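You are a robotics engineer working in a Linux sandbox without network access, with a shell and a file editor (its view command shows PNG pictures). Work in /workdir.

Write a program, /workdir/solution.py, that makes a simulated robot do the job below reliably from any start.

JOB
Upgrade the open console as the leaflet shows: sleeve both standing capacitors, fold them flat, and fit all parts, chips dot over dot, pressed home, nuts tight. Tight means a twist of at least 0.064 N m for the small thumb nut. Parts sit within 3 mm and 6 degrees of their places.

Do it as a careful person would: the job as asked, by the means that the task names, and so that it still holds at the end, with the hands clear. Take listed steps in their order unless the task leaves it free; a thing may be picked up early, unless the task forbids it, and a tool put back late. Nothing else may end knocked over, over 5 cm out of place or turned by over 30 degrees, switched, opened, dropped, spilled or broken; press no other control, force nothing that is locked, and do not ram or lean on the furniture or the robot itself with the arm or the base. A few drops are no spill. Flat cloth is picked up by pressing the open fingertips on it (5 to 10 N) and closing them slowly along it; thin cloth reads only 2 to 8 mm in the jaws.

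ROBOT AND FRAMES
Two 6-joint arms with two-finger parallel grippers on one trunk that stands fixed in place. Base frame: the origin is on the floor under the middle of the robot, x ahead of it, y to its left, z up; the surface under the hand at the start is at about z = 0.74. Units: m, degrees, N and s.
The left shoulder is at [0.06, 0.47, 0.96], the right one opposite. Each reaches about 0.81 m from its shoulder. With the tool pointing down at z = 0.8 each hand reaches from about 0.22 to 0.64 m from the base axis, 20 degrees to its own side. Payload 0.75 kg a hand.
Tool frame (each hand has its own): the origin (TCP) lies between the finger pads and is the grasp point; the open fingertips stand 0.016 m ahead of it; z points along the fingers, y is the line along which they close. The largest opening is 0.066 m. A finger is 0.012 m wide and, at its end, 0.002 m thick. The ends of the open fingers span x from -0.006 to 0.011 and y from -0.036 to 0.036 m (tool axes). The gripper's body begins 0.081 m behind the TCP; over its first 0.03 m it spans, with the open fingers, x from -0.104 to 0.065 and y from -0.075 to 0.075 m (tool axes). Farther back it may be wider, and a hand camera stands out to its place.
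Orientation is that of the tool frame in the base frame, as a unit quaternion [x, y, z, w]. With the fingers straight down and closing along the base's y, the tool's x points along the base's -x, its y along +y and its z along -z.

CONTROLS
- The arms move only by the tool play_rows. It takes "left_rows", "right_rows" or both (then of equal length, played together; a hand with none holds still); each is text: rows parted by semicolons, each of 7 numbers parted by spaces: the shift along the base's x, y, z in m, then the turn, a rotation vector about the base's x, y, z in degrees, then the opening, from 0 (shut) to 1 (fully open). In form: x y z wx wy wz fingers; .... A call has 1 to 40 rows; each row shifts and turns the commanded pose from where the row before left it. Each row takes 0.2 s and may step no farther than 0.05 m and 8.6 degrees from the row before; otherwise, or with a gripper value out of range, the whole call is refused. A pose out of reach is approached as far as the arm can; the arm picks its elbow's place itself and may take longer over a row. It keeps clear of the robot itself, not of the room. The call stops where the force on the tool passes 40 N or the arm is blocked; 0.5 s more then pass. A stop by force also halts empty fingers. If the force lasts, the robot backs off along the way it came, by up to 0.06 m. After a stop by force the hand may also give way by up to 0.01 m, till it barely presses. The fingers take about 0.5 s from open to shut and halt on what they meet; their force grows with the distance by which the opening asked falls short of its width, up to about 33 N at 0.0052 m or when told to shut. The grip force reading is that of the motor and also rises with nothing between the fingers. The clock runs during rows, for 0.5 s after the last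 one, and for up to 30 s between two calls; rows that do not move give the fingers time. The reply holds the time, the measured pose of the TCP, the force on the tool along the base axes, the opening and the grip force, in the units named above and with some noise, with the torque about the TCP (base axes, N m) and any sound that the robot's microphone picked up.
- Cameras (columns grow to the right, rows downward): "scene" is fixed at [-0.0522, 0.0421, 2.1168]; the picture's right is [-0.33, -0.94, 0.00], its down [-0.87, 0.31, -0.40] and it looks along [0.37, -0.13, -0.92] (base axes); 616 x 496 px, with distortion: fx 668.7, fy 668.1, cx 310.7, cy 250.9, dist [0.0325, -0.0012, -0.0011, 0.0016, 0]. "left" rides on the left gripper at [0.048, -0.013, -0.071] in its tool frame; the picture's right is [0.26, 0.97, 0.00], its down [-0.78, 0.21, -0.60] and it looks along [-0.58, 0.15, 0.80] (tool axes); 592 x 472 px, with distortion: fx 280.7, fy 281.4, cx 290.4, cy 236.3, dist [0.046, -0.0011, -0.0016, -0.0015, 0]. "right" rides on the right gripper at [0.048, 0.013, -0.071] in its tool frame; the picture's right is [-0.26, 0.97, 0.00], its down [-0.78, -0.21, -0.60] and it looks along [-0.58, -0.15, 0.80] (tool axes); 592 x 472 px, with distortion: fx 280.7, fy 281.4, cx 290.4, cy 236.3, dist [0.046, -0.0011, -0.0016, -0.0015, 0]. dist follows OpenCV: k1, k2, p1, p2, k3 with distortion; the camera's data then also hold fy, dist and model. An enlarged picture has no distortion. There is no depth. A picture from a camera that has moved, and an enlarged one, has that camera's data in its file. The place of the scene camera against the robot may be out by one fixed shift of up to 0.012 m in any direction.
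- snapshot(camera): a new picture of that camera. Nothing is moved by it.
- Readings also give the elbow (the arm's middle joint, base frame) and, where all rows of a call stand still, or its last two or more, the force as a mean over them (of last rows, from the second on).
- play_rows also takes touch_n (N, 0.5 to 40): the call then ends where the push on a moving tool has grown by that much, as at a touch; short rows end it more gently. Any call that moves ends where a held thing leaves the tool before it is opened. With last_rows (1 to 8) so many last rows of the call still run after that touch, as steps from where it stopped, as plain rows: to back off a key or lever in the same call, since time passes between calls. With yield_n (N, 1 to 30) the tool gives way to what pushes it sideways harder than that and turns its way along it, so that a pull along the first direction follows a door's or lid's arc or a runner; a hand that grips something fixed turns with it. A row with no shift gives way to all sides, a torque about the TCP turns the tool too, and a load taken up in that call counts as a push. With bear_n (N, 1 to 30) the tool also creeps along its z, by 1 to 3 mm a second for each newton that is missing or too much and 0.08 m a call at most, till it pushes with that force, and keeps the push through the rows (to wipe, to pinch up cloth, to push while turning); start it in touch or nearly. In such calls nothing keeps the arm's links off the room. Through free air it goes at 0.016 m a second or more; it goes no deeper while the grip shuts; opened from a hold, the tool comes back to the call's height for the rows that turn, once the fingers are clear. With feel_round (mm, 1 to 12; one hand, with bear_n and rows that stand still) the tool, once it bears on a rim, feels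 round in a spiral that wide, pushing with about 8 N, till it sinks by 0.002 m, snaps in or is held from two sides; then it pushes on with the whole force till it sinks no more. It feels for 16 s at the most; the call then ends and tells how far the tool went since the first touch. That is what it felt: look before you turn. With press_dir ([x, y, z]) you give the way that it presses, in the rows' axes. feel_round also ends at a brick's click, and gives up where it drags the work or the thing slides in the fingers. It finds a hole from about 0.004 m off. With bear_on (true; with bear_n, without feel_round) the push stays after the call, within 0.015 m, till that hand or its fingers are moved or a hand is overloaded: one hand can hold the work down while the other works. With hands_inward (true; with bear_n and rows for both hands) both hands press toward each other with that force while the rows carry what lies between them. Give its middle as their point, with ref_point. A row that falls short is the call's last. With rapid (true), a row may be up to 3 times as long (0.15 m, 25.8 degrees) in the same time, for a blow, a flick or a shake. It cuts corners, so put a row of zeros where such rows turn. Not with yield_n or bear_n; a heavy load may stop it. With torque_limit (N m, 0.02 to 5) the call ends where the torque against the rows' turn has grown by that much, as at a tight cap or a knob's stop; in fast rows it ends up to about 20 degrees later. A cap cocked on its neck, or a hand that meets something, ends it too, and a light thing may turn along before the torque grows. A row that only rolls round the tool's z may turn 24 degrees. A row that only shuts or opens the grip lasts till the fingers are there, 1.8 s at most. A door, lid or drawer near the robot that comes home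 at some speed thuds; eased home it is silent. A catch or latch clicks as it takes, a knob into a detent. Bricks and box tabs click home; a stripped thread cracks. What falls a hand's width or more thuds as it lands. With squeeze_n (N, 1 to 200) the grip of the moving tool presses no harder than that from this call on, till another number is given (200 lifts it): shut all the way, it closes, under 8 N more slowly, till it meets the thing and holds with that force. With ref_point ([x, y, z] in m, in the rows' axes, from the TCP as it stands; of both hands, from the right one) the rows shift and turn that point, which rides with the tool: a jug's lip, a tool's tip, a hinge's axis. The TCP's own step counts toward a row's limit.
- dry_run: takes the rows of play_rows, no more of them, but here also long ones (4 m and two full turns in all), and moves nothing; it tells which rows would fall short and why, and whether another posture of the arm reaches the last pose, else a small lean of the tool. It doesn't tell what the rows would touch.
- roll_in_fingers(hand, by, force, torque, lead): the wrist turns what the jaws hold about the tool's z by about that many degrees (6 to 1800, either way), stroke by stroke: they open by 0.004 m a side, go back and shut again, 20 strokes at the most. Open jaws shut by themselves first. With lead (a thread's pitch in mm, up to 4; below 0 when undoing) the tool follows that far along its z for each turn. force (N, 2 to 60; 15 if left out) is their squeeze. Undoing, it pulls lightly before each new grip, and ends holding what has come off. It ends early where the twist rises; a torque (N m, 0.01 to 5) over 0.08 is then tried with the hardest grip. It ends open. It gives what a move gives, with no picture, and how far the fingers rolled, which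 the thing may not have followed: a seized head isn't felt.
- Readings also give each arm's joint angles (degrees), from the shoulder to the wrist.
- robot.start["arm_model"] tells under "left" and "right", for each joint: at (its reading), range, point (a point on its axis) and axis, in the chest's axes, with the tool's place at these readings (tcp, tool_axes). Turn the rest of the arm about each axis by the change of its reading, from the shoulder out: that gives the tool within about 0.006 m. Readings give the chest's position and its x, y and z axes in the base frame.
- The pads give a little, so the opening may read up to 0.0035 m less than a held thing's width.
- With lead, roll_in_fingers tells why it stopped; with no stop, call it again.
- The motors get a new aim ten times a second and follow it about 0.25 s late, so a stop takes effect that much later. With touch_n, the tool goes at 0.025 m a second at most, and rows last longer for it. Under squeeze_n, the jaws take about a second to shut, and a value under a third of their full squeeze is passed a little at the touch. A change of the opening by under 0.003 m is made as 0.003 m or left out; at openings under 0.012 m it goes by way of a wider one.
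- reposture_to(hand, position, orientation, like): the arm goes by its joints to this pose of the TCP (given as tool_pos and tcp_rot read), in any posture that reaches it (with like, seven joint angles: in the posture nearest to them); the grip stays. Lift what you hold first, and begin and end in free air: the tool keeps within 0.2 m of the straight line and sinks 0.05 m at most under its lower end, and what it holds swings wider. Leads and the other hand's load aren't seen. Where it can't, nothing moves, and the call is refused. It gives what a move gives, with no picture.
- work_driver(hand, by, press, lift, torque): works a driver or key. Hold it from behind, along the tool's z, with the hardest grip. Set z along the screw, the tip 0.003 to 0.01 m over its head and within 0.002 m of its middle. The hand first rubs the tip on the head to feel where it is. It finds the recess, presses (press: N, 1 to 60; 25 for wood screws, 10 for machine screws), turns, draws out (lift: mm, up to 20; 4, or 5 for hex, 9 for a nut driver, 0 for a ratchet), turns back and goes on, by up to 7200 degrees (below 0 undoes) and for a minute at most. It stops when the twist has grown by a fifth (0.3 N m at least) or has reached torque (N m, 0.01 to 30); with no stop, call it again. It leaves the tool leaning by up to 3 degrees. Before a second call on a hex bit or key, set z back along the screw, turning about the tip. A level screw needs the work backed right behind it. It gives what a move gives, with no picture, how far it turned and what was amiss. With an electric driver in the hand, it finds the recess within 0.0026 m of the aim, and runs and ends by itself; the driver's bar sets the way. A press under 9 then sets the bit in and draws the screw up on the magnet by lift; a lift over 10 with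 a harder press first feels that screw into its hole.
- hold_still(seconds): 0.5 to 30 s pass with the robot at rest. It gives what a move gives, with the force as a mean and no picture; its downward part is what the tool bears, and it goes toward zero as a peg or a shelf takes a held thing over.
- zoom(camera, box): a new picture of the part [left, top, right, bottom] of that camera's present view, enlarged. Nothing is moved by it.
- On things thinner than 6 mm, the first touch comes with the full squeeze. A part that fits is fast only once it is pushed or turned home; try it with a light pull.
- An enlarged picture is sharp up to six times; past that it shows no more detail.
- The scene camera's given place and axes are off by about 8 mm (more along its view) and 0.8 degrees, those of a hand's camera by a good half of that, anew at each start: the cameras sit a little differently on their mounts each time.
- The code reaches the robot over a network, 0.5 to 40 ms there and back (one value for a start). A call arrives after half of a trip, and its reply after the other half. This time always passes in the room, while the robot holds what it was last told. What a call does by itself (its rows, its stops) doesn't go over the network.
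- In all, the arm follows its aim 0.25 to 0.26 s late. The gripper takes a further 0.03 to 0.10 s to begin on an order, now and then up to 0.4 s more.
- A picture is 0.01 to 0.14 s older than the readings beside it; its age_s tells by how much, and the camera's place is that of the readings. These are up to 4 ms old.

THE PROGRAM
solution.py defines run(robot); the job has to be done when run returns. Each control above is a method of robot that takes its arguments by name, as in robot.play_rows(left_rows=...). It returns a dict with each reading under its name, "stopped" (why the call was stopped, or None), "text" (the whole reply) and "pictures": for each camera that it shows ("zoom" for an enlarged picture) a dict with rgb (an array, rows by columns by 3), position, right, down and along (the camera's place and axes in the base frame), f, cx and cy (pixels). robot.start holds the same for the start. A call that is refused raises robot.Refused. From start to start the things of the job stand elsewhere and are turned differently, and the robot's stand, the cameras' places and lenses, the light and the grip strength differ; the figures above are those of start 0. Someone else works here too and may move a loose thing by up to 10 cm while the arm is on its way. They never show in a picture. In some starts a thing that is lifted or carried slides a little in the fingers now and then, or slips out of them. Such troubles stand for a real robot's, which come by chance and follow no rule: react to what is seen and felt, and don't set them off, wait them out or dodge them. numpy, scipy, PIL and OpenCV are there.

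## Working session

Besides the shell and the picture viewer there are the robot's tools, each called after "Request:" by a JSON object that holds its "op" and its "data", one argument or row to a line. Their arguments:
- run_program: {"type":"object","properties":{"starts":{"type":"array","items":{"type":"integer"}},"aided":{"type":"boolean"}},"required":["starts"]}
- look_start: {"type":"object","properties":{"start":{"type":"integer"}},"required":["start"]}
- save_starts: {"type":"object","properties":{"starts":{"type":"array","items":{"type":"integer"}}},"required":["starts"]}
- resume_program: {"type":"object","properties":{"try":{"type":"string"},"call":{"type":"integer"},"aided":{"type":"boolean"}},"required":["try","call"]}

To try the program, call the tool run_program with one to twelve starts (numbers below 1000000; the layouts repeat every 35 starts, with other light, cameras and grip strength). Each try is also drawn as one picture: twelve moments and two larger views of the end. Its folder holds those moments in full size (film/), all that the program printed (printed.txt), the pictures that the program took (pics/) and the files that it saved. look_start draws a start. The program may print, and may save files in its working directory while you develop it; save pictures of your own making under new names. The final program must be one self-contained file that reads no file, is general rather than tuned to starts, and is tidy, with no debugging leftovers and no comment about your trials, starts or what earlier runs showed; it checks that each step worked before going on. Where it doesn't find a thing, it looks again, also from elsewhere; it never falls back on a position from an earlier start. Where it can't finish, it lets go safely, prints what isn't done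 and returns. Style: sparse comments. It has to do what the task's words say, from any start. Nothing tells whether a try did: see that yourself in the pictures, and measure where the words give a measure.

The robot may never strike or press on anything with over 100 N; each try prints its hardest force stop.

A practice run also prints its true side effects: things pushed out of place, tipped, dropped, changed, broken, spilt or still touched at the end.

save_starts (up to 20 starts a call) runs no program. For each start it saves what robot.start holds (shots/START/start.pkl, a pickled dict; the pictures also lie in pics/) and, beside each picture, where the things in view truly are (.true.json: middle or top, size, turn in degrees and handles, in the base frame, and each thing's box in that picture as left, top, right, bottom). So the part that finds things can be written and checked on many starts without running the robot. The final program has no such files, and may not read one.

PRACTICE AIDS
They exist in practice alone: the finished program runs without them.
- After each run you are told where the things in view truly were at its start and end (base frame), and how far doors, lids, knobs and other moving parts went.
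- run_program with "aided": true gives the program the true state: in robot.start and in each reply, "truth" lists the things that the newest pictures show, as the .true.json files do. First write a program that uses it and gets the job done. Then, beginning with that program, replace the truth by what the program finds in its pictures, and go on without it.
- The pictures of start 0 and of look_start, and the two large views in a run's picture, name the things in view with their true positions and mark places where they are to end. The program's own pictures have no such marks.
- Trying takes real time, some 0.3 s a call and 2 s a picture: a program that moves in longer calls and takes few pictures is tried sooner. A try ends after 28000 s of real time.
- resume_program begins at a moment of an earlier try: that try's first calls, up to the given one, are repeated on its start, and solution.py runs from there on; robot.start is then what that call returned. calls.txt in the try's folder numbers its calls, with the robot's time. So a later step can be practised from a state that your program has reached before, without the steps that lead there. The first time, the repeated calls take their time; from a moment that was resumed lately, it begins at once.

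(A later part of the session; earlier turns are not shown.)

```bash
cd /workdir; wc -l src/*.py; python3 dev/sm.py 020_start29 | head -80
```

```text
    79 src/a_base.py
   364 src/b_shape.py
    39 src/c_hand.py
   232 src/c_models.py
   353 src/d_arm.py
   161 src/e_room.py
   207 src/f_bench.py
   381 src/g_paint.py
   247 src/g_sight.py
   161 src/h_plan.py
   236 src/i_hands.py
   454 src/j_job.py
  2914 total
== 020_start29
 0 sleeve  408s DRAG @188:Lf2.78~~ left=0.64 seen [-0.03 -1.58 0.85] in(0.75)
 1 sleeve  67s @239:Lf2.34~ left=0.58 seen [ 0.14 -0.7  0.88] in(0.87)
 2 boot  157s fold[0.89 0.49 0.2  0.25 0.18 0.38] fold[0.9  0.53 0.28 0.21 0.23 0.36] @309:Ls2.33 @330:Rf0.57~~ left=2.52 p10 p18 p24 in(0.73) p12 p20!
 3 memory  140s @384:Ls2.17 @405:Ls2.87 @425:Rf0.59 left=0.84 p10 p18 p24 in(0.82) p12 p20!
 4 memory  65s @480:Rf0.82 left=1.51 p10 p18 p24 in(0.81) p12!
 5 spacer  51s @531:Rf0.72 left=-0.52 seen [ 0.54 0.31 -0.53] in(0.79)
 6 spacer  86s @574:Rs1.26 @597:Rf0.65 left=-0.82 seen [ 0.54 0.51 -0.57] in(0.78)
 7 upgrad  46s @638:Rf0.37 left=0.88 p10 p18!
 8 thumb  213s @676:Rf0.4 left=4.82 STAYED | | | | | | | tw0.14 tw0.14 tw0.14 tw0.18 tw0.2 tw0.2 tw0.16 tw0.29 tw0.2
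 9 thumb  204s @810:Rf0.8~ left=3.7 STAYED | | | | | | tw0.14 | tw0.16 tw0.16 tw0.15
10 graphi  41s @937:Rf0.89 left=1.34 p10 p18 p24!
11 modula  46s @971:Lf0.37 left=0.58 p10!
12 heat  43s @1008:Lf0.43 left=-0.76 seen [ 0.3 -0.86 -0.18] in(0.52)
13 jack FAILED 544s NO st NO st NO SEARCH SEARCH NO st NO st NO SEARCH SEARCH SEARCH SEARCH st NO st NO SEARCH NO st NO st NO SEARCH SEARCH SEARCH NO st NO st NO SEARCH NO st NO st NO SEARCH <<1431 no jack block was found>>
14 cartri  53s @1431:Rf0.34~~ left=6.15 seen [0.24 0.52 5.67] in(0.93)
13 jack FAILED 514s in(0.64) in(0.94) SEARCH SEARCH NO st NO st NO SEARCH NO st NO st NO SEARCH SEARCH SEARCH SEARCH NO st NO st NO SEARCH SEARCH SEARCH NO st NO st NO SEARCH <<1842 no jack block was found>>
 END ['fit the jack block'] cpu 518 s, 369 MB
```

```bash
cd /workdir; cat src/h_plan.py
```

```text
from g_sight import *


# ---------------------------------------------------------------- choosing how to hold a part

TIP_CORNERS = np.array([[x, y, TIP] for x in (-2, 8.8) for y in (0, 2)])
HAND_OUTLINE = np.concatenate([corners((-38, -75, -111), (38, 75, -79)), corners((-106, -24, -140), (-45, 24, -93)),
                               corners((38, -28, -95), (62, 28, -66)), corners((-42, -42, -240), (42, 42, -130))])
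MARGINS = ((5.0, 0.0), (3.0, 0.25), (1.6, 0.7))


class NoHold(Trouble):
    """The fingers have no room at a part."""


def hand_cost(arm, tools, terrain, gap, rise=30.0, lean_cost=0.7):
    """How awkward each tool pose is, coming down from above; infinite where it can't be done."""
    cost = np.full(len(tools), np.inf)
    lean = np.arccos(np.clip(-tools[:, 2, 2], -1, 1))
    k = np.flatnonzero(lean < 72 * DEG)
    q, raised = arm.solve(tools[k]), arm.solve(shift(0, 0, rise) @ tools[k])
    fine = arm.reaches(q, 0.5 * DEG) & arm.reaches(raised, 0.5 * DEG)
    k, q = k[fine], q[fine]
    fine = terrain.over(tools[k], HAND_OUTLINE, True) > 4
    k, q = k[fine], q[fine] / DEG
    room = terrain.body_room(tools[k], gap)
    strain = (np.maximum(56 - q[:, 2], 0) / 24) ** 2 + (np.maximum(np.abs(q[:, 3]) - 50, 0) / 60) ** 2
    strain += 3 * np.maximum(0.17 - unit(tools[k, :3, :3] @ (arm.mount[:3, 3] - TIP_MIDDLE))[:, 2], 0)
    strain += (np.maximum(32 - q[:, 4], 0) / 18) ** 2 + (np.maximum(np.abs(q[:, 5]) - 120, 0) / 80) ** 2
    cost[k] = np.where(room > 4, strain + lean_cost * (lean[k] / (45 * DEG)) ** 2 + 3 / np.maximum(room, 1), np.inf)
    return cost


class Chances:
    """The cost of each hold on a part at one pose, and which of its like poses and which opening that takes."""

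    def __init__(self, arm, kind, M, terrain, seat=False, floor=None, lean_cost=0.7):
        G, poor, grips = kind.holds()
        widths = np.array([g.width for g in grips])
        likes = M @ kind.likes[::1 if floor is None or not kind.round else 2]
        self.pose, self.likes = M, likes
        self.cost = np.full(poor.shape, np.inf)
        self.like, self.margin = np.zeros(poor.shape, int), np.zeros(poor.shape)
        for width in np.unique(widths):
            ways = np.flatnonzero((widths == width) & [g.fits or not seat for g in grips])
            tools = (likes[:, None] @ G[ways, 4]).reshape(-1, 4, 4)
            coarse = hand_cost(arm, tools, terrain, min(width + 10, JAWS), lean_cost=lean_cost)
            coarse = (coarse + 3 * np.abs(tools[:, 2, 1]) * kind.round).reshape(len(likes), -1)
            for rank in np.argsort(coarse, 0)[:1 if floor is not None else 10]:
                use = np.isfinite(coarse[rank, np.arange(len(ways))])
                if use.any():
                    self._weigh(ways[use], rank[use], coarse[rank[use], np.flatnonzero(use)], G, width, terrain, floor)

    def _weigh(self, ways, like, coarse, G, width, terrain, floor):
        tools = (self.likes[like][:, None] @ G[ways]).reshape(-1, 4, 4)
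        if floor is not None:
            tips = np.concatenate(both_fingers(TIP_CORNERS, width + 10))
            rooms = [np.min(tools[:, 2, :3] @ tips.T, 1) + tools[:, 2, 3] - floor]
        else:
            swept = [terrain.tip_room(tools, min(width + 2 * m, JAWS)) for m in (0, 1.6, 3.2, 5, 6.6)]
            rooms = [np.min(swept[:n], 0) for n in (5, 4, 3)]
        for room, (margin, extra) in zip(rooms, MARGINS):
            cost = np.where(room > -0.2, extra + 0.3 / (np.maximum(room, 0) + 0.7), np.inf).reshape(len(ways), -1)
            cost = cost + coarse[:, None]
            better = cost < self.cost[ways]
            for mine, new in ((self.cost, cost), (self.like, like[:, None]), (self.margin, margin)):
                mine[ways] = np.where(better, new, mine[ways])


class Move:
    """One hold on a part, from where it lies to its seat or to a free spot."""

    def __init__(self, arm, part, start, end, index, final):
        G, _, grips = part.kind.holds()
        self.arm, self.final = arm, final
        self.axis, self.width = grips[index[0]].axis, grips[index[0]].width
        self.like = inv(start.pose) @ start.likes[start.like[index]]
        self.hold = inv(part.pose @ self.like) @ start.pose @ self.like @ G[index]
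        self.target = end.likes[end.like[index]]
        self.openings = [min(self.width + 2 * c.margin[index], JAWS) for c in (start, end)]


def free_spots(bench, terrain, radius):
    """Level places with nothing near, and their heights."""
    grid = np.stack(np.meshgrid(np.arange(200, 640, 2.0), np.arange(-520, 440, 2.0), indexing='ij'), -1)
    height = terrain.height(grid)
    usable = grid[..., 0] > bench.mat[0, 3] - 186
    for bump in bench.bumps:
        usable &= norm(grid - bump[:2]) > 35
    room = np.max([2 * cv2.distanceTransform(((height == z) & usable).astype(np.uint8), cv2.DIST_L2, 5)
                   for z in (FLOOR, TABLE)], 0)
    spots = []
    for wish in ((330, 0), (340, 130), (340, -140), (400, 230), (400, -260)):
        cost = norm(grid - wish) + 25 * (height == TABLE) + 4 * np.maximum(radius + 22 - room, 0)
        i, j = np.unravel_index(np.argmin(np.where(room > radius + 7, cost, np.inf)), cost.shape)
        if room[i, j] > radius + 7 and all(norm(grid[i, j] - s[:2]) > 30 for s in spots):
            spots.append(np.r_[grid[i, j], height[i, j]])
    return spots


def resting_places(bench, kind, terrain, headings=12):
    return [(pose(rot(EZ, turn * 2 * np.pi / headings), spot) @ rest, spot[2]) for spot in free_spots(bench, terrain, kind.radius)
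            for rest in kind.rests for turn in range(1 if kind.round and abs(rest[2, 2]) > 0.9 else headings)]


def place_for_load(bench, arm):
    """A pose on a free spot at which the part can be let go as it is held."""
    kind, terrain = arm.load.kind, bench.terrain()
    targets = [M @ like for M, _ in resting_places(bench, kind, terrain, 24) for like in kind.likes]
    odd, R = len(targets), (arm.tool @ arm.held)[:3, :3]
    targets += [pose(R, spot - R @ kind.middle * [1, 1, 0] - EZ * np.min(kind.outer @ R[2]))
                for spot in free_spots(bench, terrain, kind.radius)]
    targets = np.reshape(targets, (-1, 4, 4))
    tools = targets @ inv(arm.held)
    cost = hand_cost(arm, tools, terrain, arm.gap + 8) + norm(tools[:, :3, 3] - arm.tips) / 500 - 0.3 * targets[:, 2, 2]
    cost[odd:] += 4
    near = np.argsort(cost)[:300]
    cost = cost[near] + np.maximum(-terrain.tip_room(tools[near], arm.gap + 8), 0)
    if not np.isfinite(cost.min(initial=np.inf)):
        raise Trouble(f'no place for the {kind.name}')
    return targets[near[np.argmin(cost)]]


def plan(bench, part, seat, barred=(), tip=0):
    """The first move of the cheapest way to the seat; with no seat, to a free spot, and chips face up.

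    Where the hand has no room square to the part, the closing fingers may tip it towards the robot by tip degrees.
    """
    kind, terrain = part.kind, bench.terrain([part])
    lean_cost = 2.0 if kind is NUT else 0.7
    G, poor, grips = kind.holds()
    if kind is CARD and seat is None:
        # A hold by the edges would also pinch what lies under the card.
        poor = poor + [[3.0 * (grip.width > 30)] for grip in grips]
    tipped = shift(part.middle) @ pose(rot(EY, -tip * DEG)) @ shift(-part.middle) @ part.pose
    starts = [Chances(arm, kind, tipped, terrain) for arm in bench.arms]
    if tip < 20 and not any(np.isfinite(start.cost + poor).any() for start in starts):
        return plan(bench, part, seat, barred, tip + 10)
    for start, arm in zip(starts, bench.arms):
        for side, tool in barred:
            near = np.einsum('ij,...ij', tool[:3, :3], start.likes[start.like][..., :3, :3] @ G[..., :3, :3]) > 2.9
            start.cost = start.cost + 1.5 * near * (side == arm.side)
    ends = [] if seat is None else [Chances(arm, kind, seat, terrain, True, lean_cost=lean_cost) for arm in bench.arms]
    choices = [(starts[a].cost + poor + end.cost, a, end, True) for a, end in enumerate(ends)]
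    if min([c[0].min() for c in choices], default=np.inf) > 4.0:
        places = resting_places(bench, kind, bench.terrain() if seat is None and kind not in CHIPS else terrain)
        stages = [[Chances(arm, kind, M, terrain, floor=floor) for arm in bench.arms] for M, floor in places]
        costs = np.array([[c.cost for c in stage] for stage in stages]).reshape(-1, 2, *poor.shape)
        direct = np.array([end.cost for end in ends]) if ends else np.inf
        left = np.array([0 if seat is None and (kind not in (*CHIPS, CARD) or M[2, 2] > 0.9) else np.inf for M, _ in places])
        for _ in range(3):
            onward = np.minimum(direct, np.min(costs + left[:, None, None, None], 0, initial=np.inf))
            left = np.minimum(left, 1.2 + np.min(costs + poor + onward, (1, 2, 3)))
        choices += [(starts[a].cost + poor + stage[a].cost + rest, a, stage[a], False)
                    for stage, rest in zip(stages, left) for a in (0, 1)]
    cost, a, end, final = min(choices, key=lambda c: c[0].min(), default=(np.array(np.inf), 0, None, False))
    if not np.isfinite(cost.min()):
        raise NoHold(f'no way to hold the {kind.name}')
    index = np.unravel_index(np.argmin(cost), cost.shape)
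    spy.log('plan', kind.name, bench.arms[a].side, 'final' if final else 'stage', f'tipped {tip}' * (tip > 0), cost.min(), starts[a].cost[index], poor[index], end.cost[index], 'tip', apply(G[index], TIP_MIDDLE), 'z', G[index][:3, 2], 'y', G[index][:3, 1])  #dev
    return Move(bench.arms[a], part, starts[a], end, index, final)
```

```bash
cd /workdir; cat src/c_models.py | sed -n 1,232p; cat dev/lk.py
```

```text
from c_hand import *


# ---------------------------------------------------------------- the console
# Console frame: origin under its middle, x along it towards the A/V socket, y towards the cartridge slot.

PCB, SOCKET_TOP, PITCH = 20.0, 24.4, 2.54
CAPACITORS, CAP_PIVOT, CAP_TOP = ((-84, 2), (-52, 2)), 28.0, 52.0
STUDS, STUD_TOP = ((-20, -4), (70, -4)), 38.8
CAPACITOR = rod(0, 0, 6, (39.5 - CAP_PIVOT, CAP_TOP - CAP_PIVOT), weight=0.5)
LEAD = rod(0, 0, 2, (0, 60 - CAP_PIVOT))


def pivot(k, degrees):
    """The pose on the console of a capacitor's pivot, with z along the capacitor."""
    return pose(rot(EX, degrees * DEG), (*CAPACITORS[k], CAP_PIVOT))


def socket(x, y, pins, length, foot, top):
    rings = [rod(x + (i - (pins - 1) / 2) * PITCH, y + s * 7.62, 1.9, top, 1, 'gold', weight=0.6)
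             for i in range(pins) for s in (-1, 1)]
    return [box(span(x, length), span(y, 20), (foot, top - 0.1), -1, 'black', corner=0.5),
            box(span(x, length - 8), span(y, 8), (top, top), 1, 'green'),
            rod(x - length / 2 + 2, y, 2.7, top, 1, 'white')] + rings


def outline(xs, ys, width=0.9):
    return ([box(span(x, width), ys, (PCB, PCB), 1, weight=0.5) for x in xs]
            + [box(xs, span(y, width), (PCB, PCB), 1, weight=0.5) for y in ys])


def console_pieces():
    pieces = [box(261, 171.5, (2, 17.5), -1, corner=8, weight=0.3),
              box(249, 158.5, (PCB, PCB), 1, corner=4, weight=0.4)]
    for x, y, pins, length in ((-84, -56, 12, 33), (-30, -56, 12, 33), (28, -56, 14, 38), (25, -4, 20, 53)):
        pieces += socket(x, y, pins, length, PCB, SOCKET_TOP)
    pieces += [box(span(88, 52.7), span(-57.3, 14), (22.6, 24.3), -1, weight=0.5),
               box(span(104, 14), span(40, 48), (PCB, 27.1), 1, corner=0.5),
               box(span(104, 5.4), span(40, 36.4), (27.1, 27.1), -1),
               box(span(24, 55.6), span(56, 8.7), (PCB, 34.8), -1, corner=0.5),
               box(span(-102, 26.6), span(42, 50.6), (PCB, 41.7), 0, corner=1, weight=0.6),
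               box(span(-102, 25.4), span(42, 49.5), (41.8, 41.8), -1, corner=1, weight=0.6),
               box(span(-52, 14.2), span(58, 8.2), (22.6, 22.6), 1),
               box(span(-52, 9.9), span(58, 4.2), (22.8, 32.7), -1),
               box(span(-52, 10), span(59.6, 1), (32.7, 38.5), 0, weight=0.3),
               rod(76, 64, 9.7, (PCB, 33.2), -1), rod(-110, -8, 6.5, (PCB, 41.2)),
               box(span(-111, 11), span(-28.7, 3.8), (PCB, 32.5), corner=2, weight=0.3)]
    pieces += [rod(x, y, 3.5, (PCB, STUD_TOP), weight=0.4) for x, y in STUDS]
    pieces += [rod(x, y, 4.5, (22.3, 26.7), -1) for x, y in ((-76.1, 68.2), (-28.1, 70.2), (69.9, 36.2))]
    pieces += [box(span(24 + (i - 7.5) * 3, 1.55), span(56 + s * 1.8, 2), (34.9, 34.9), 1, weight=0.6)
               for i in range(16) for s in (-1, 1)]
    pieces += [box(span(x, 6), span(-72.1, 2.3), (21.8, 21.8), 1, corner=0.8) for x in (-106, -57, -2, 54)]
    pieces += [box(span(x, w), span(y, h), (21.9, 21.9), 1, weight=0.6) for x, y, w, h in (
        (-52.3, 25.9, 37, 5.8), (28.3, 29.9, 42.8, 5.8), (104.1, -11.3, 5.9, 23.6),
        (-84, -17.3, 5.8, 23.6), (-52, -17.3, 5.8, 23.6))]
    pieces += outline((-29.8, 80), (-25.25, 17)) + outline((-90.4, -77.6), (-35.3, 5))
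    pieces += outline((-58.2, -45.6), (-35.3, 5))
    pieces += [box(span(x, w), 150, (PCB, PCB), 1, weight=0.5) for x, w in ((-122.6, 2.9), (123, 3.6))]
    pieces += [box(238, span(y, 2.9), (PCB, PCB), 1, weight=0.5) for y in (-77.6, 77.6)]
    return pieces


# ---------------------------------------------------------------- the tray
# Tray frame: origin on its floor, in the middle.

TABLE, FLOOR = 740.0, 745.0
PADS = ((-25, 280, 20, 36), (-25, 200, 20, 36), (-95, 300, 20, 40), (35, -205, 20, 56), (-35, -235, 20, 60),
        (60, -305, 52, 18), (65, 295, 49, 25))
PEGS = ((-95, 230), (-95, 185))


TRAY_FLOOR, TRAY_LABEL = box(296, 716, (0, 0), 0, 'blue'), box(span(-137, 14), 67, (0, 0), 0, 'paper')
TABLE_TOP, MAT = box((-198, 250), 1040, (-5, -5), 0, 'beige'), box((-180.5, 216), 437, (-5, -5), -1, 'slate')
MAT_LINES = ([box(span(-174.3, 1), 420, (-5, -5)), box((200, 220), 440, (-5, -5))]
             + [box((-170, 208), span(y, 1), (-5, -5)) for y in (-212.3, 212.3)])

# The leaflet's frame lies at the middle of its foot; its three lowest drawings span these stretches of y.
LEAFLET_LEAN, LEAFLET_WIDTH, LEAFLET_DRAWINGS = 30 * DEG, 420, ((106, 196), (-31, 79), (-178, -75))


def tray_pieces():
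    return ([box(span(s * 147.5, 4.6), 716, (-5, 6), -1, 'rim') for s in (-1, 1)]
            + [box(296, span(s * 357.5, 4.6), (-5, 6), -1, 'rim') for s in (-1, 1)]
            + [box(span(x, a), span(y, b), (0, 8), 1, 'pink', weight=2) for x, y, a, b in PADS]
            + [rod(x, y, 5.4, (0, 9), -1, 'rim') for x, y in PEGS])


# ---------------------------------------------------------------- the parts
# Each part's frame lies at the middle of its foot, with the console's axes once it is fitted.

PAD_POINTS = np.array([[x, 0, z] for x in np.arange(-0.8, 8, 1.4) for z in np.arange(15.5, 9, -1.0)])
TIP_MIDDLE = np.array([3.4, 0, TIP])
DEPTHS = np.array([-2.4, -1.6, -0.8, 0, 0.8, 1.6, 2.4, 3.2, 4.2, 5.5, 7.5, 10])


class Grip:
    """Two opposite sides by which a part can be held: the axis across them and the box that they bound."""

    def __init__(self, axis, sides, cost=0.0, fits=True, slide=(0,), tip=TIP_MIDDLE):
        self.axis, self.lo, self.hi, self.cost, self.fits = axis, sides.lo, sides.hi, cost, fits
        self.slide, self.tip, self.width = slide, np.array(tip), (sides.hi - sides.lo)[axis]

    def holds(self):
        """For each way of coming in, tool poses in the part's frame and how poorly each holds."""
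        across, middle, size = np.eye(3)[self.axis], (self.lo + self.hi) / 2, self.hi - self.lo
        others = [i for i in range(3) if i != self.axis]
        longer = np.eye(3)[max(others, key=lambda i: size[i])]
        for flip in (1, -1):
            for a in np.arange(48) * 7.5 * DEG:
                ahead = rot(across, a) @ np.eye(3)[others[1]]
                R = np.c_[np.cross(flip * across, ahead), flip * across, ahead]
                to_edge = np.min(size / 2 / (np.abs(ahead) + 1e-9))
                tips = np.array([middle + s * longer + (d - to_edge) * ahead for s in self.slide for d in DEPTHS])
                pads = (PAD_POINTS - self.tip) @ R.T + tips[:, None] - middle
                area = 1.4 * np.clip(np.min((size / 2 - np.abs(pads))[..., others], -1) + 0.5, 0, 1).sum(1)
                poor = np.where(area > 4, 5 / (area + 1e-3), np.inf) + 0.02 * np.abs(np.repeat(self.slide, len(DEPTHS)))
                yield [pose(R, t - R @ self.tip) for t in tips], poor - 0.005 * np.tile(DEPTHS, len(self.slide))


class Kind:
    """What a part looks like, how it can be held, how it rests, and how else it may be propped up."""

    def __init__(self, name, pieces, hull, grips, rests, turns=1, two_ended=False, squeeze=15, props=()):
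        self.name, self.shape, self.hull, self.grips, self.squeeze = name, Shape(pieces, 1.0), hull, grips, squeeze
        self.round, self.sketch = turns > 2, Shape([p for p in pieces if p.paint or p.weight > 0.55 or p.weight == 0.25], 1.0 if turns > 2 else 1.5)
        self.outer = np.concatenate([p.points for p in hull])
        self.middle = (self.outer.min(0) + self.outer.max(0)) / 2
        self.radius = norm(self.outer - self.middle).max()
        self.skin = np.concatenate([p.skin() for p in hull])
        self.lies = [pose(R, -R @ self.middle * [1, 1, 0] - EZ * np.min(self.outer @ R[2])) for R in (*rests, *props)]
        self.rests = self.lies[:len(rests)]
        ends = [np.eye(4)] + [pose(rot(EY, np.pi), 2 * self.middle * EZ)] * two_ended
        self.likes = np.array([E @ pose(rot(EZ, 2 * np.pi * k / turns)) for E in ends for k in range(turns)])
        self._holds = None

    def holds(self):
        """Tool poses by way and place, their costs, and each way's grip."""
        if self._holds is None:
            count = len(DEPTHS) * max(len(g.slide) for g in self.grips)
            G, cost, grips = zip(*[(np.resize(G, (count, 4, 4)), np.resize(poor, count) + g.cost, g)
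                                   for g in self.grips for G, poor in g.holds()])
            self._holds = np.array(G), np.array(cost), grips
        return self._holds


UPRIGHT, UPSIDE_DOWN = np.eye(3), rot(EX, np.pi)
ON_SIDES, ON_ENDS = ([rot(axis, s * np.pi / 2) for s in (1, -1)] for axis in (EX, EY))


def chip(name, pins, paint):
    length = pins * PITCH + 1.6
    places = [((i - (pins - 1) / 2) * PITCH, s) for i in range(pins) for s in (-1, 1)]
    pieces = [box(length, 14, (4.6, 8), 0 if paint == 'orange' else -1, 'black'),
              box(length - 1, 13, (8.01, 8.01), 0, paint, weight=0),
              box(span(2, 21), 9, (8.02, 8.02), 0, 'print' if paint == 'black' else paint, weight=0),
              rod(3.5 - length / 2, 0, 4.5, 8.1, 1, 'dot', weight=1.5)]
    pieces += [box(length - 2, span(s * 7.4, 0.8), (6.3, 6.3), 0, 'print', weight=0) for s in (-1, 1)]
    pieces += [box(length - 1, (s * 7.8, s * 7.8), (4.5, 6.5), 0, 'print', axis=1, facing=s, weight=0) for s in (-1, 1)]
    pieces += [box(span(x, 1.45), span(s * 7.4, 0.7), (4.5, 6.3), weight=0.25) for x, s in places]
    pieces += [box(span(x, 0.5), span(s * 7.62, 0.25), (0, 4.5), weight=0.08) for x, s in places]
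    grips = [Grip(1, box(length, 15.6, (2.5, 8)), slide=(0, -length / 4, length / 4)),
             Grip(0, box(length, 14, (4.6, 8)), 0.1), Grip(2, box(length, 14, (0, 8)), 2, False)]
    return Kind(name, pieces, [box(length, 15.6, (0, 8))], grips, [UPRIGHT, *ON_SIDES, UPSIDE_DOWN])


def card():
    board = box(108, 40, (10.4, 12), 0, 'purple', corner=3)
    pieces = [board, rod(-45, 0, 4.65, 12.05), rod(45, 0, 4.65, 12.05),
              box(span(-28, 11.7), span(15.45, 6.9), (12, 15.3), 1, 'yellow')]
    pieces += [box(span(x, 7.85), span(13.85, 7.2), (12, 13.3), -1, weight=0.5) for x in (-8.05, 5.95, 19.85)]
    pieces += socket(0, 0, 20, 53, 12, 16.4) + [box(52, 18, (4.4, 10.4), -1, weight=0.2)]
    hull = [board, box(53, 20, (0, 16.4)), box(span(-28, 11.7), span(15.45, 6.9), (12, 15.3))]
    grips = [Grip(1, box(100, 40, (7, 12)), slide=(0, -14, 14)), Grip(1, box(53, 20, (12, 16.4)), 1.0)]
    return Kind('upgrade card', pieces, hull, grips, [UPRIGHT, UPSIDE_DOWN])


def jack():
    body, tongue = box(15.8, 54, (5, 27), -1, 'black', corner=0.5), box(4.5, 36, (0, 5), -1, 'black', weight=0.5)
    pieces, barrels = [body, tongue], []
    for y, paint in ((-17.15, 'yellow'), (0, 'white'), (17.15, 'red')):
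        barrels.append(rod(y, 17, 8.15, (9.8, 17.8), 0, 'any', axis=0, weight=0.6))
        pieces += [rod(0, y, 8.9, 27.1, 1, paint), rod(y, 17, 12, (8, 9.8), 1, paint, axis=0, weight=0.6)]
    return Kind('jack block', pieces + barrels, [body, tongue] + barrels, [Grip(1, body)],
                [rot(EY, 39 * DEG), rot(EY, -np.pi / 2), UPSIDE_DOWN], props=[UPRIGHT, rot(EY, 105 * DEG)])


def heat_sink():
    pieces = [box(25.2, 9, (0, 25), -1, 'black'), box(10.65, 5, (25.1, 25.1), -1, weight=0.6)]
    pieces += [box(span((i - 2.5) * 5, 1.05), span(y, 3.5), (0, 25), -1, 'black', weight=0.5 if i % 5 == 0 else 0.15)
               for i in range(6) for y in (-6.25, 6.25)]
    body = box(26, 16, (0, 25))
    return Kind('heat sink', pieces, [body], [Grip(0, body), Grip(1, body, 0.2), Grip(2, body, 1, False)],
                [UPRIGHT, ON_SIDES[0], ON_ENDS[0], UPSIDE_DOWN], 2)


def lid():
    body = box(29.3, 53, (0.2, 10), 0, 'grey')
    pieces = [body] + [rod(0, y, 4.2, 10.05, -1, 'hole') for y in (-14, 14)]
    return Kind('modulator lid', pieces, [box(30.5, 54.5, (0, 10))], [Grip(0, body, slide=(0, -10, 10)), Grip(1, body, 0.2)],
                [UPRIGHT, ON_SIDES[0], ON_ENDS[0], UPSIDE_DOWN], 2)


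def guide():
    body = box(72, 22, (0, 26), 0, 'grey', corner=2)
    pieces = [body, box(66.9, 16.9, (26.05, 26.05), -1, 'any', corner=1), box(57.5, 10.5, (-0.05, -0.05), -1, 'any', facing=-1)]
    return Kind('cartridge guide', pieces, [body], [Grip(1, body, slide=(0, -16, 16)), Grip(2, body, 1, False)],
                [UPRIGHT, ON_SIDES[0], UPSIDE_DOWN], 2)


def tube(name, diameter, bore, length, tone, paint, collar=0.0, slide=(0,), tip=TIP_MIDDLE, **more):
    body = rod(0, 0, diameter, (collar, length), tone, paint)
    solids = [body] + [rod(0, 0, 9.4, (0, collar), tone, paint)] * (collar > 0)
    holes = [rod(0, 0, bore, length + 0.05, -1, 'hole'), rod(0, 0, bore, -0.05, -1, 'hole', facing=-1)]
    grips = [Grip(1, box(4, diameter, (collar, length)), slide=slide, tip=tip),
             Grip(2, box(0.8 * diameter, 0.8 * diameter, (0, length)), 1, False, (0, -2.5, 2.5, -5, 5))]
    rests = [UPRIGHT] * (length < 2 * diameter) + [ON_ENDS[0]] + [UPSIDE_DOWN] * (collar > 0)
    return Kind(name, solids + holes, solids, grips, rests, 24, collar == 0, **more)


MEMORY, BOOT, GRAPHICS = chip('memory chip', 12, 'black'), chip('boot chip', 14, 'orange'), chip('graphics chip', 20, 'black')
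CARD, JACK, SINK, LID, GUIDE = card(), jack(), heat_sink(), lid(), guide()
SLEEVE = tube('sleeve', 8.5, 6.9, 26, 0, 'black', slide=(0, -6, 6), squeeze=5)
SPACER = tube('spacer', 11, 4.6, 11.4, 0, 'white')
NUT = tube('thumb nut', 13, 4.3, 13, 0, 'gold', 3.8, tip=(0, 0, TIP), props=[rot(EY, 62 * DEG)])
CHIPS = (BOOT, MEMORY, GRAPHICS)
KINDS = (SLEEVE, BOOT, MEMORY, SPACER, CARD, NUT, GRAPHICS, LID, SINK, JACK, GUIDE)

STEPS = ([(SLEEVE, (*at, CAP_PIVOT + 2)) for at in CAPACITORS]
         + [(BOOT, (28, -56, 21)), (MEMORY, (-30, -56, 21)), (MEMORY, (-84, -56, 21))]
         + [(SPACER, (*at, 20.6)) for at in STUDS] + [(CARD, (25, -4, 21.3))] + [(NUT, (*at, 33.4)) for at in STUDS]
         + [(GRAPHICS, (25, -4, 34.3)), (LID, (-102, 42, 33.5)), (SINK, (-52, 58, 22.6)),
            (JACK, (104, 40, 20.9)), (GUIDE, (24, 56, PCB))])
"""bench state and view for a 'look' record or any picture of a run"""
import sys; sys.path[:0]=['/workdir/dev','/workdir/src']
from dv import *
from aid import *
import re
@functools.lru_cache(None)
def info(run):
    V=views(run);L=open(f'/workdir/runs/{run}/log.txt').read()
    steps=[(int(a),int(b)) for a,b in re.findall(r'\[(\d+) \d+s\] STEP (\d+) [a-z ]+ True',L)]
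    folds=[int(a) for a in re.findall(r'\[(\d+) \d+s\] fold ',L)]
    return {v['n']:v for v in V if 'cam' in v},[v for v in V if v.get('tag')=='look'],steps,folds
@functools.lru_cache(None)
def old_leaflet(run):
    cams,looks,_,_=info(run);mat=looks[0]['mat']
    return leaflet_on(mat,[view_of(run,cams[l['seen']]) for l in looks[:21] if l['point'][0]>mat[0,3]+65])
def bench_at(run,n):
    cams,looks,steps,folds=info(run)
    st=min(looks,key=lambda l:abs(l['n']-n)+(0 if l['seen']==n else .5)+1000*(l['seen']!=n and any(m['seen']==n for m in looks)))
    b=offline(int(run.split('start')[1])%35 if int(run.split('start')[1])%35<20 else 0);b.loose=[];b.console,b.tray,b.mat=st['console'],st['tray'],st['mat']
    b.leaflet=st['leaflet'] if 'leaflet' in st else old_leaflet(run)
    b.folded=[sum(f<n for f in folds)>k for k in(0,1)]
    for at,k in steps:
        if at<=n:
            p=Part(STEPS[k][0],None);p.seat=shift(STEPS[k][1])
            if k<2 and b.folded[k]: p.seat=b.capacitor(k)@shift(0,0,2)
            p.pose=b.console@p.seat;b.fitted.append(p)
    return b,view_of(run,cams[n]),st
def brief(p): return f'{p.kind.name[:8]} {np.round(p.middle).astype(int)} up{p.pose[2,2]:.2f} w{p.worth:.0f} l{p.likeness:.2f}{"D" if p.dotted else ""}'
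def sheet(ims,out,cols=4,size=(370,295)):
    ims=[cv2.resize(i,size,interpolation=cv2.INTER_AREA) for i in ims];ims+=[ims[0]*0]*(-len(ims)%cols)
    cv2.imwrite(out,np.vstack([np.hstack(ims[i:i+cols]) for i in range(0,len(ims),cols)]))
def bright(v): return np.ascontiguousarray((255*(v.rgb[...,::-1]/255.)**.75).astype(np.uint8))
```

```bash
cd /workdir; cat src/e_room.py; sed -n 1,110p src/f_bench.py; W=220 dev/lg.sh 020_start29 1045 1110
```

```text
from d_arm import *


# ---------------------------------------------------------------- room for the hand

def finger_points(levels, step):
    rings = []
    for z in levels:
        d = TIP - z
        lo, hi = (-2 - 0.364 * d, 0.09 * d, z), (8.8 + 0.2 * d + 0.5 * max(d - 50, 0), min(2 + 0.44 * d, 32), z)
        P = lattice(lo, hi, step)
        rings.append(P[np.any((P <= lo)[:, :2] | (P >= hi)[:, :2], 1)])
    return np.concatenate(rings)


FINGER_END = finger_points((16, 13, 9, 5, 0, -5, -10, -16), 3.2)
FINGER_ROOT = finger_points((-24, -34, -44, -56, -70), 11)
HAND_BODY = np.concatenate([lattice((-38, -75, -111), (38, 75, -79), 16), lattice((-106, -24, -140), (-45, 24, -93), 16),
                            lattice((38, -28, -95), (62, 28, -66), 16), lattice((-42, -42, -240), (42, 42, -130), 45)])


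# Heights that mark where the hand may never be, and where it may pass but not stop.
WALL, BERTH = 2000, 1900
PARKED = {'left': (270, 375, 1010), 'right': (280, -450, 1010)}


class NoWay(Trouble):
    """The arm has no free way to a pose."""


class Terrain:
    """Heights over the table, on a grid of one millimetre."""

    ORIGIN, SIZE = np.array([100, -760]), (850, 1460)

    def __init__(self, level):
        self.fine = np.full(self.SIZE, level, np.float32) if np.isscalar(level) else level.copy()
        self._wide = None

    def raise_to(self, points, height):
        hull = cv2.convexHull(np.round((points[:, :2] - self.ORIGIN)[:, ::-1]).astype(np.int32))
        (x0, y0), (x1, y1) = np.maximum(hull.min((0, 1)), 0), np.maximum(hull.max((0, 1)) + 1, 0)
        patch = self.fine[y0:y1, x0:x1]
        if patch.size:
            np.maximum(patch, cv2.fillConvexPoly(np.zeros_like(patch), hull - [x0, y0], float(height)), out=patch)
        self._wide = None

    def add(self, pieces, M):
        for p in pieces:
            if not p.flat:
                P = apply(M, p.points)
                self.raise_to(P, P[:, 2].max())

    def height(self, P, wide=False):
        if wide and self._wide is None:
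            self._wide = cv2.dilate(self.fine, np.ones((17, 17), np.uint8))
        i = np.clip((P[..., 0] - self.ORIGIN[0] + 0.5).astype(int), 0, self.SIZE[0] - 1)
        j = np.clip((P[..., 1] - self.ORIGIN[1] + 0.5).astype(int), 0, self.SIZE[1] - 1)
        return (self._wide if wide else self.fine)[i, j]

    def over(self, tools, points, wide):
        """How high above the terrain the lowest of the points stands, for each tool pose."""
        lowest, points = np.zeros(len(tools)), np.c_[points, np.ones(len(points))].astype(np.float32)
        for k in range(0, len(tools), 200):
            P = points @ np.swapaxes(tools[k:k + 200, :3], 1, 2).astype(np.float32)
            lowest[k:k + 200] = np.min(P[..., 2] - self.height(P, wide), 1)
        return lowest

    def body_room(self, tools, gap):
        return self.over(tools, np.concatenate([HAND_BODY] + both_fingers(FINGER_ROOT, gap)), True)

    def tip_room(self, tools, gap, wide=False):
        return self.over(tools, np.concatenate(both_fingers(FINGER_END[::3 if wide else 1], gap)), wide)

    def room(self, tools, gap, load=None):
        room = np.minimum(self.body_room(tools, gap), self.tip_room(tools, gap, True))
        return room if load is None else np.minimum(room, self.over(tools, load, True))


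def poses(R, p):
    M = np.zeros((len(R), 4, 4))
    M[:, :3, :3], M[:, :3, 3], M[:, 3, 3] = R, p, 1
    return M


def hand_turns(leans, headings=12, rolls=18):
    """Orientations of a hand that points down, or leans by one of the given angles."""
    out = [rot([np.cos(a), np.sin(a), 0], lean * DEG) @ spin(2, np.arange(rolls) * 2 * np.pi / rolls) @ rot(EY, np.pi)
           for lean in leans for a in np.arange(headings if lean else 1) * 2 * np.pi / headings]
    return np.concatenate(out)


def effort(q, since):
    return np.max(np.abs(q - since) * [1.5, 1.5, 1, 1, 1, 1], -1)


def parking(arm):
    return arm.solve(pose(rot(EY, np.pi), PARKED[arm.side]))


def joint_line(a, b, step):
    return np.linspace(a, b, int(np.max(np.abs(b - a)) / (step * DEG)) + 2)[1:]


def route(start, end, room, terrain):
    """The legs of a way by the joints that lifts and draws in no more than need be, and how much room it lacks."""
    up, home = np.array([0, -1, 0, 0, 1, 0]), np.array([0, -8, 100, 0, 85, 0]) * DEG
    ends, short = room([start, end], terrain), effort(end, start) < 12 * DEG
    needs = min(ends[0] - 2, 10), min(ends.min() - 2, 12) if short else 24, min(ends[1] - 2, 10)
    lands = terrain, terrain if short else Terrain(np.maximum(terrain.fine, FLOOR + 16)), terrain
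    best = np.inf, None
    for draw_in, lift in itertools.product((0, 0.3, 0.7), np.array([0, 2.5, 5, 8, 12, 17, 24]) * DEG):
        a, b = (np.clip(x + lift * up, np.minimum(LOWEST, x), np.maximum(HIGHEST, x)) for x in (start, end))
        c, d = (x + draw_in * (home - x) * [0, 1, 1, 0, 1, 0] for x in (a, b))
        stops = start, a, c, d, b, end
        legs = [(x, y, k) for x, y, k in zip(stops, stops[1:], (0, 1, 1, 1, 2)) if np.any(x != y)]
        lack = sum(np.clip(needs[k] - room(joint_line(x, y, 2), lands[k]), 0, 40).sum() for x, y, k in legs)
        if lack < best[0]:
            best = lack, [(x, y) for x, y, _ in legs]
        if lack == 0:
            break
    return best


def travel(arm, q, terrain, load=None):
    """Moves by the joints to q, over everything in between."""
    def room(qs, land):
        return land.room(np.array([arm.tool_at(x) for x in qs]), max(arm.gap, arm.opening), load)

    def rows(a, b):
        tools = [arm.chain.tool(x) for x in [a, *joint_line(a, b, 3)]]
        steps = np.array([apart(A, B) for A, B in zip(tools, tools[1:])]) / [46, 8 * DEG]
        return [*np.linspace(a, b, int(steps.max() * len(steps)) + 2)[1:], b]

    if not arm.reaches(q, -3.5 * DEG):
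        raise Trouble('out of reach')
    terrain = Terrain(np.where(terrain.fine == BERTH, TABLE, terrain.fine))
    if arm.adrift and -10 < room([arm.q], terrain)[0] <= 22:
        arm.rise(34)
    if arm.adrift and room([arm.q], terrain)[0] > 22:
        arm.repose(arm.q)
    lack, legs = route(arm.goal, q, room, terrain)
    if lack > 30:
        out, back = route(arm.goal, parking(arm), room, terrain), route(parking(arm), q, room, terrain)
        spy.log('tight travel', lack, out[0], back[0], room([arm.goal, q], terrain))  #dev
        if out[0] + back[0] + 30 < lack:
            lack, legs = out[0] + back[0], out[1] + back[1]
    if lack > 400 and room([arm.goal], terrain)[0] > -300:
        raise NoWay('no free way for the arm')
    arm.through([x for leg in legs for x in rows(*leg)] or [q])


def viewpoints(arm, point, distance, terrain):
    """Joint poses that show the point clear of the fingers, and the way that each looks."""
    R = hand_turns((0, 10, 20, 30, 42))
    ray = arm.mount[:3, :3] @ unit(np.array([0, -0.42, 1]))
    tools = poses(R, point - R @ (arm.mount[:3, 3] + distance * ray))
    q = arm.solve(tools)
    good = np.flatnonzero(arm.reaches(q, 2 * DEG) & (np.abs(q[:, 3]) < 70 * DEG))
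    good = good[terrain.room(tools[good], JAWS) > 14] if len(good) else good
    return q[good], R[good] @ ray
from e_room import *


# ---------------------------------------------------------------- the bench

CONSOLE, TRAY = Shape(console_pieces(), 2.0), Shape(tray_pieces(), 4.0)
MAT_EDGE = Shape([MAT, *MAT_LINES, box(300, 720, (-5, 5), weight=0), box((150, 400), 600, (-5, 5), weight=0)], 3.0, 150)


def level(M, z):
    """The same place and heading, level and at the given height."""
    return pose(rot(EZ, np.arctan2(M[1, 0], M[0, 0])), (M[0, 3], M[1, 3], z))


def green_outline(view):
    """The middle and heading of the largest green patch."""
    rgb = view.soft(1.5)
    green = (rgb[..., 1] > 1.12 * rgb[..., 0] + 6) & (rgb[..., 1] > 1.08 * rgb[..., 2] + 3) & (view.blocked == 0)
    green = cv2.morphologyEx(green.astype(np.uint8), cv2.MORPH_CLOSE, np.ones((7, 7), np.uint8))
    patches = cv2.findContours(cv2.morphologyEx(green, cv2.MORPH_OPEN, np.ones((5, 5), np.uint8)),
                               cv2.RETR_EXTERNAL, cv2.CHAIN_APPROX_NONE)[0]
    grounds = [view.on_level(c[:, 0], FLOOR + PCB)[:, :2].astype(np.float32) for c in patches]
    grounds = [g for g in grounds if norm(g.mean(0) - [470, -50]) < 300]
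    if not grounds:
        return None
    middle, size, heading = cv2.minAreaRect(max(grounds, key=cv2.contourArea))
    return pose(rot(EZ, (heading + 90 * (size[0] < size[1])) * DEG), (*middle, FLOOR))


def console_in(view, guess):
    """The console's fit, from its green board or, where the colours are washed out, from its edges near a guess."""
    def best(starts):
        fits = [fit_edges(CONSOLE, view, M @ pose(rot(EZ, turn)), reach, prior) for M in starts for turn in (0, np.pi) for reach in (12, 24)]
        return max(fits, key=lambda f: f.score, default=Fit(guess))

    prior, green = stiffness(30, 8), green_outline(view)
    fit = best([] if green is None else [green])
    if fit.score < 0.5:
        fit = best([fit.pose] + [track(CONSOLE, view, guess, 80, prior, range(first, first + 90, 3)).pose for first in (-45, 45, 135, 225)])
    return fit


class Part:
    """A part and where it lies; once it is fitted, seat is its pose on the console."""

    def __init__(self, kind, M, worth=0.0, area=1.0):
        self.kind, self.pose, self.worth, self.area = kind, M, worth, area
        self.seat, self.dotted, self.fast, self.studied, self.presses, self.turned = None, False, False, 0, 0, 0.0

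    @property
    def likeness(self):
        return self.worth / self.area

    @property
    def middle(self):
        return apply(self.pose, self.kind.middle)

    @property
    def top(self):
        return apply(self.pose, self.kind.outer)[:, 2].max()


class Bench:
    """What is known of the bench, and how the arms are measured against it."""

    def __init__(self, robot):
        self.robot = robot
        self.arms = [Arm(robot, side) for side in ('right', 'left')]
        self.console = self.tray = self.mat = self.leaflet = None
        self.fitted, self.loose, self.clutter, self.folded, self.surveyed = [], [], [], [False, False], False
        self.random = np.random.default_rng(0)
        self._board = None, None

    def set_console(self, M, near=None):
        """Takes the console as level; a point on it that is given stays where M has it."""
        self.console = level(M, FLOOR)
        if near is not None:
            self.console = shift(apply(M, near) - apply(self.console, near)) @ self.console
        for part in self.fitted:
            part.pose = self.console @ part.seat

    def capacitor(self, k):
        return pivot(k, 90 * self.folded[k])

    def board(self):
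        """The console with all that is fitted, as one shape."""
        state = [p.seat.tobytes() for p in self.fitted] + self.folded
        if state != self._board[0]:
            pieces = CONSOLE.pieces + [CAPACITOR.placed(self.capacitor(k), 0.3) for k in (0, 1)]
            for part in self.fitted:
                pieces += [p.placed(part.seat, 0.3) for p in part.kind.shape.pieces if p.weight >= 0.5]
            self._board = state, Shape(pieces, 2.0)
        return self._board[1]

    def behind_leaflet(self, rise, margin):
        """The corners of the space that the leaflet takes up above a height; till it is seen, wherever it may stand."""
        foot, half = self.leaflet, LEAFLET_WIDTH / 2
        if foot is None:
            foot, half = shift(*((567, -50) if self.mat is None else self.mat[:2, 3] + [165, 0]), TABLE), 325
        return apply(foot, corners((rise * np.tan(LEAFLET_LEAN) - margin, -half - margin, 0), (400, half + margin, rise)))

    def terrain(self, without=(), bare=False):
        land = Terrain(TABLE)
        x, y = (455, -50) if self.mat is None else self.mat[:2, 3]
        unsure = 50 * (self.mat is None)
        land.raise_to(corners((0, -190, 0), (175, 190, 0)), BERTH)
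        for lo, hi in (((0, -135), (140, 135)), ((0, -800), (950, y - 535)), ((x - 75 - unsure, y + 555 - unsure), (950, 800))):
            land.raise_to(corners((*lo, 0), (*hi, 0)), WALL)
        for rise in range(0, 280, 10):
            land.raise_to(self.behind_leaflet(rise, 6), TABLE + rise + 10)
[1045] console 0.66 497.91 [ 0.09 -0.1 -0.05 0.11 -0.06 -0.02]
[1045] seen at [ 0.3 -0.86 -0.18]
[1050] console 0.65 766.29 [ 0.12 -0.14 -0.01 0.06 -0.11 -0.04]
[1050] in place heat sink 0.52 [ 0.12 -0.4 0.19] 0.2 None
[1050] STEP 12 heat sink True
[1050] no hold jack block [ 272.87 -402.65 752.11] 0 1.09
[1054] study jack block [ 272.87 -402.65 745. ] jack block [ 273.35 -402.25 753.15] up 0.00 worth 1669 like 1.38 False;
[1054] no hold jack block [ 273.35 -402.25 753.15] 1 1.38
[1057] study jack block [ 273.35 -402.25 745. ] jack block [ 273.71 -402.2 752.27] up -0.00 worth 1782 like 1.34 False;
[1057] no hold jack block [ 273.71 -402.2 752.27] 2 1.34
[1057] search jack block 1 0
[1057] search jack block 2 32
[1060] no hold jack block [ 272.72 -402.23 752.39] 0 1.19
[1063] study jack block [ 272.72 -402.23 745. ] jack block [ 273.45 -401.93 753.11] up 0.01 worth 1812 like 1.47 False;
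[1063] no hold jack block [ 273.45 -401.93 753.11] 1 1.47
[1066] study jack block [ 273.45 -401.93 745. ] jack block [ 273.7 -401.76 752.07] up -0.00 worth 1662 like 1.27 False;
[1066] no hold jack block [ 273.7 -401.76 752.07] 2 1.27
[1066] search jack block 2 31
```

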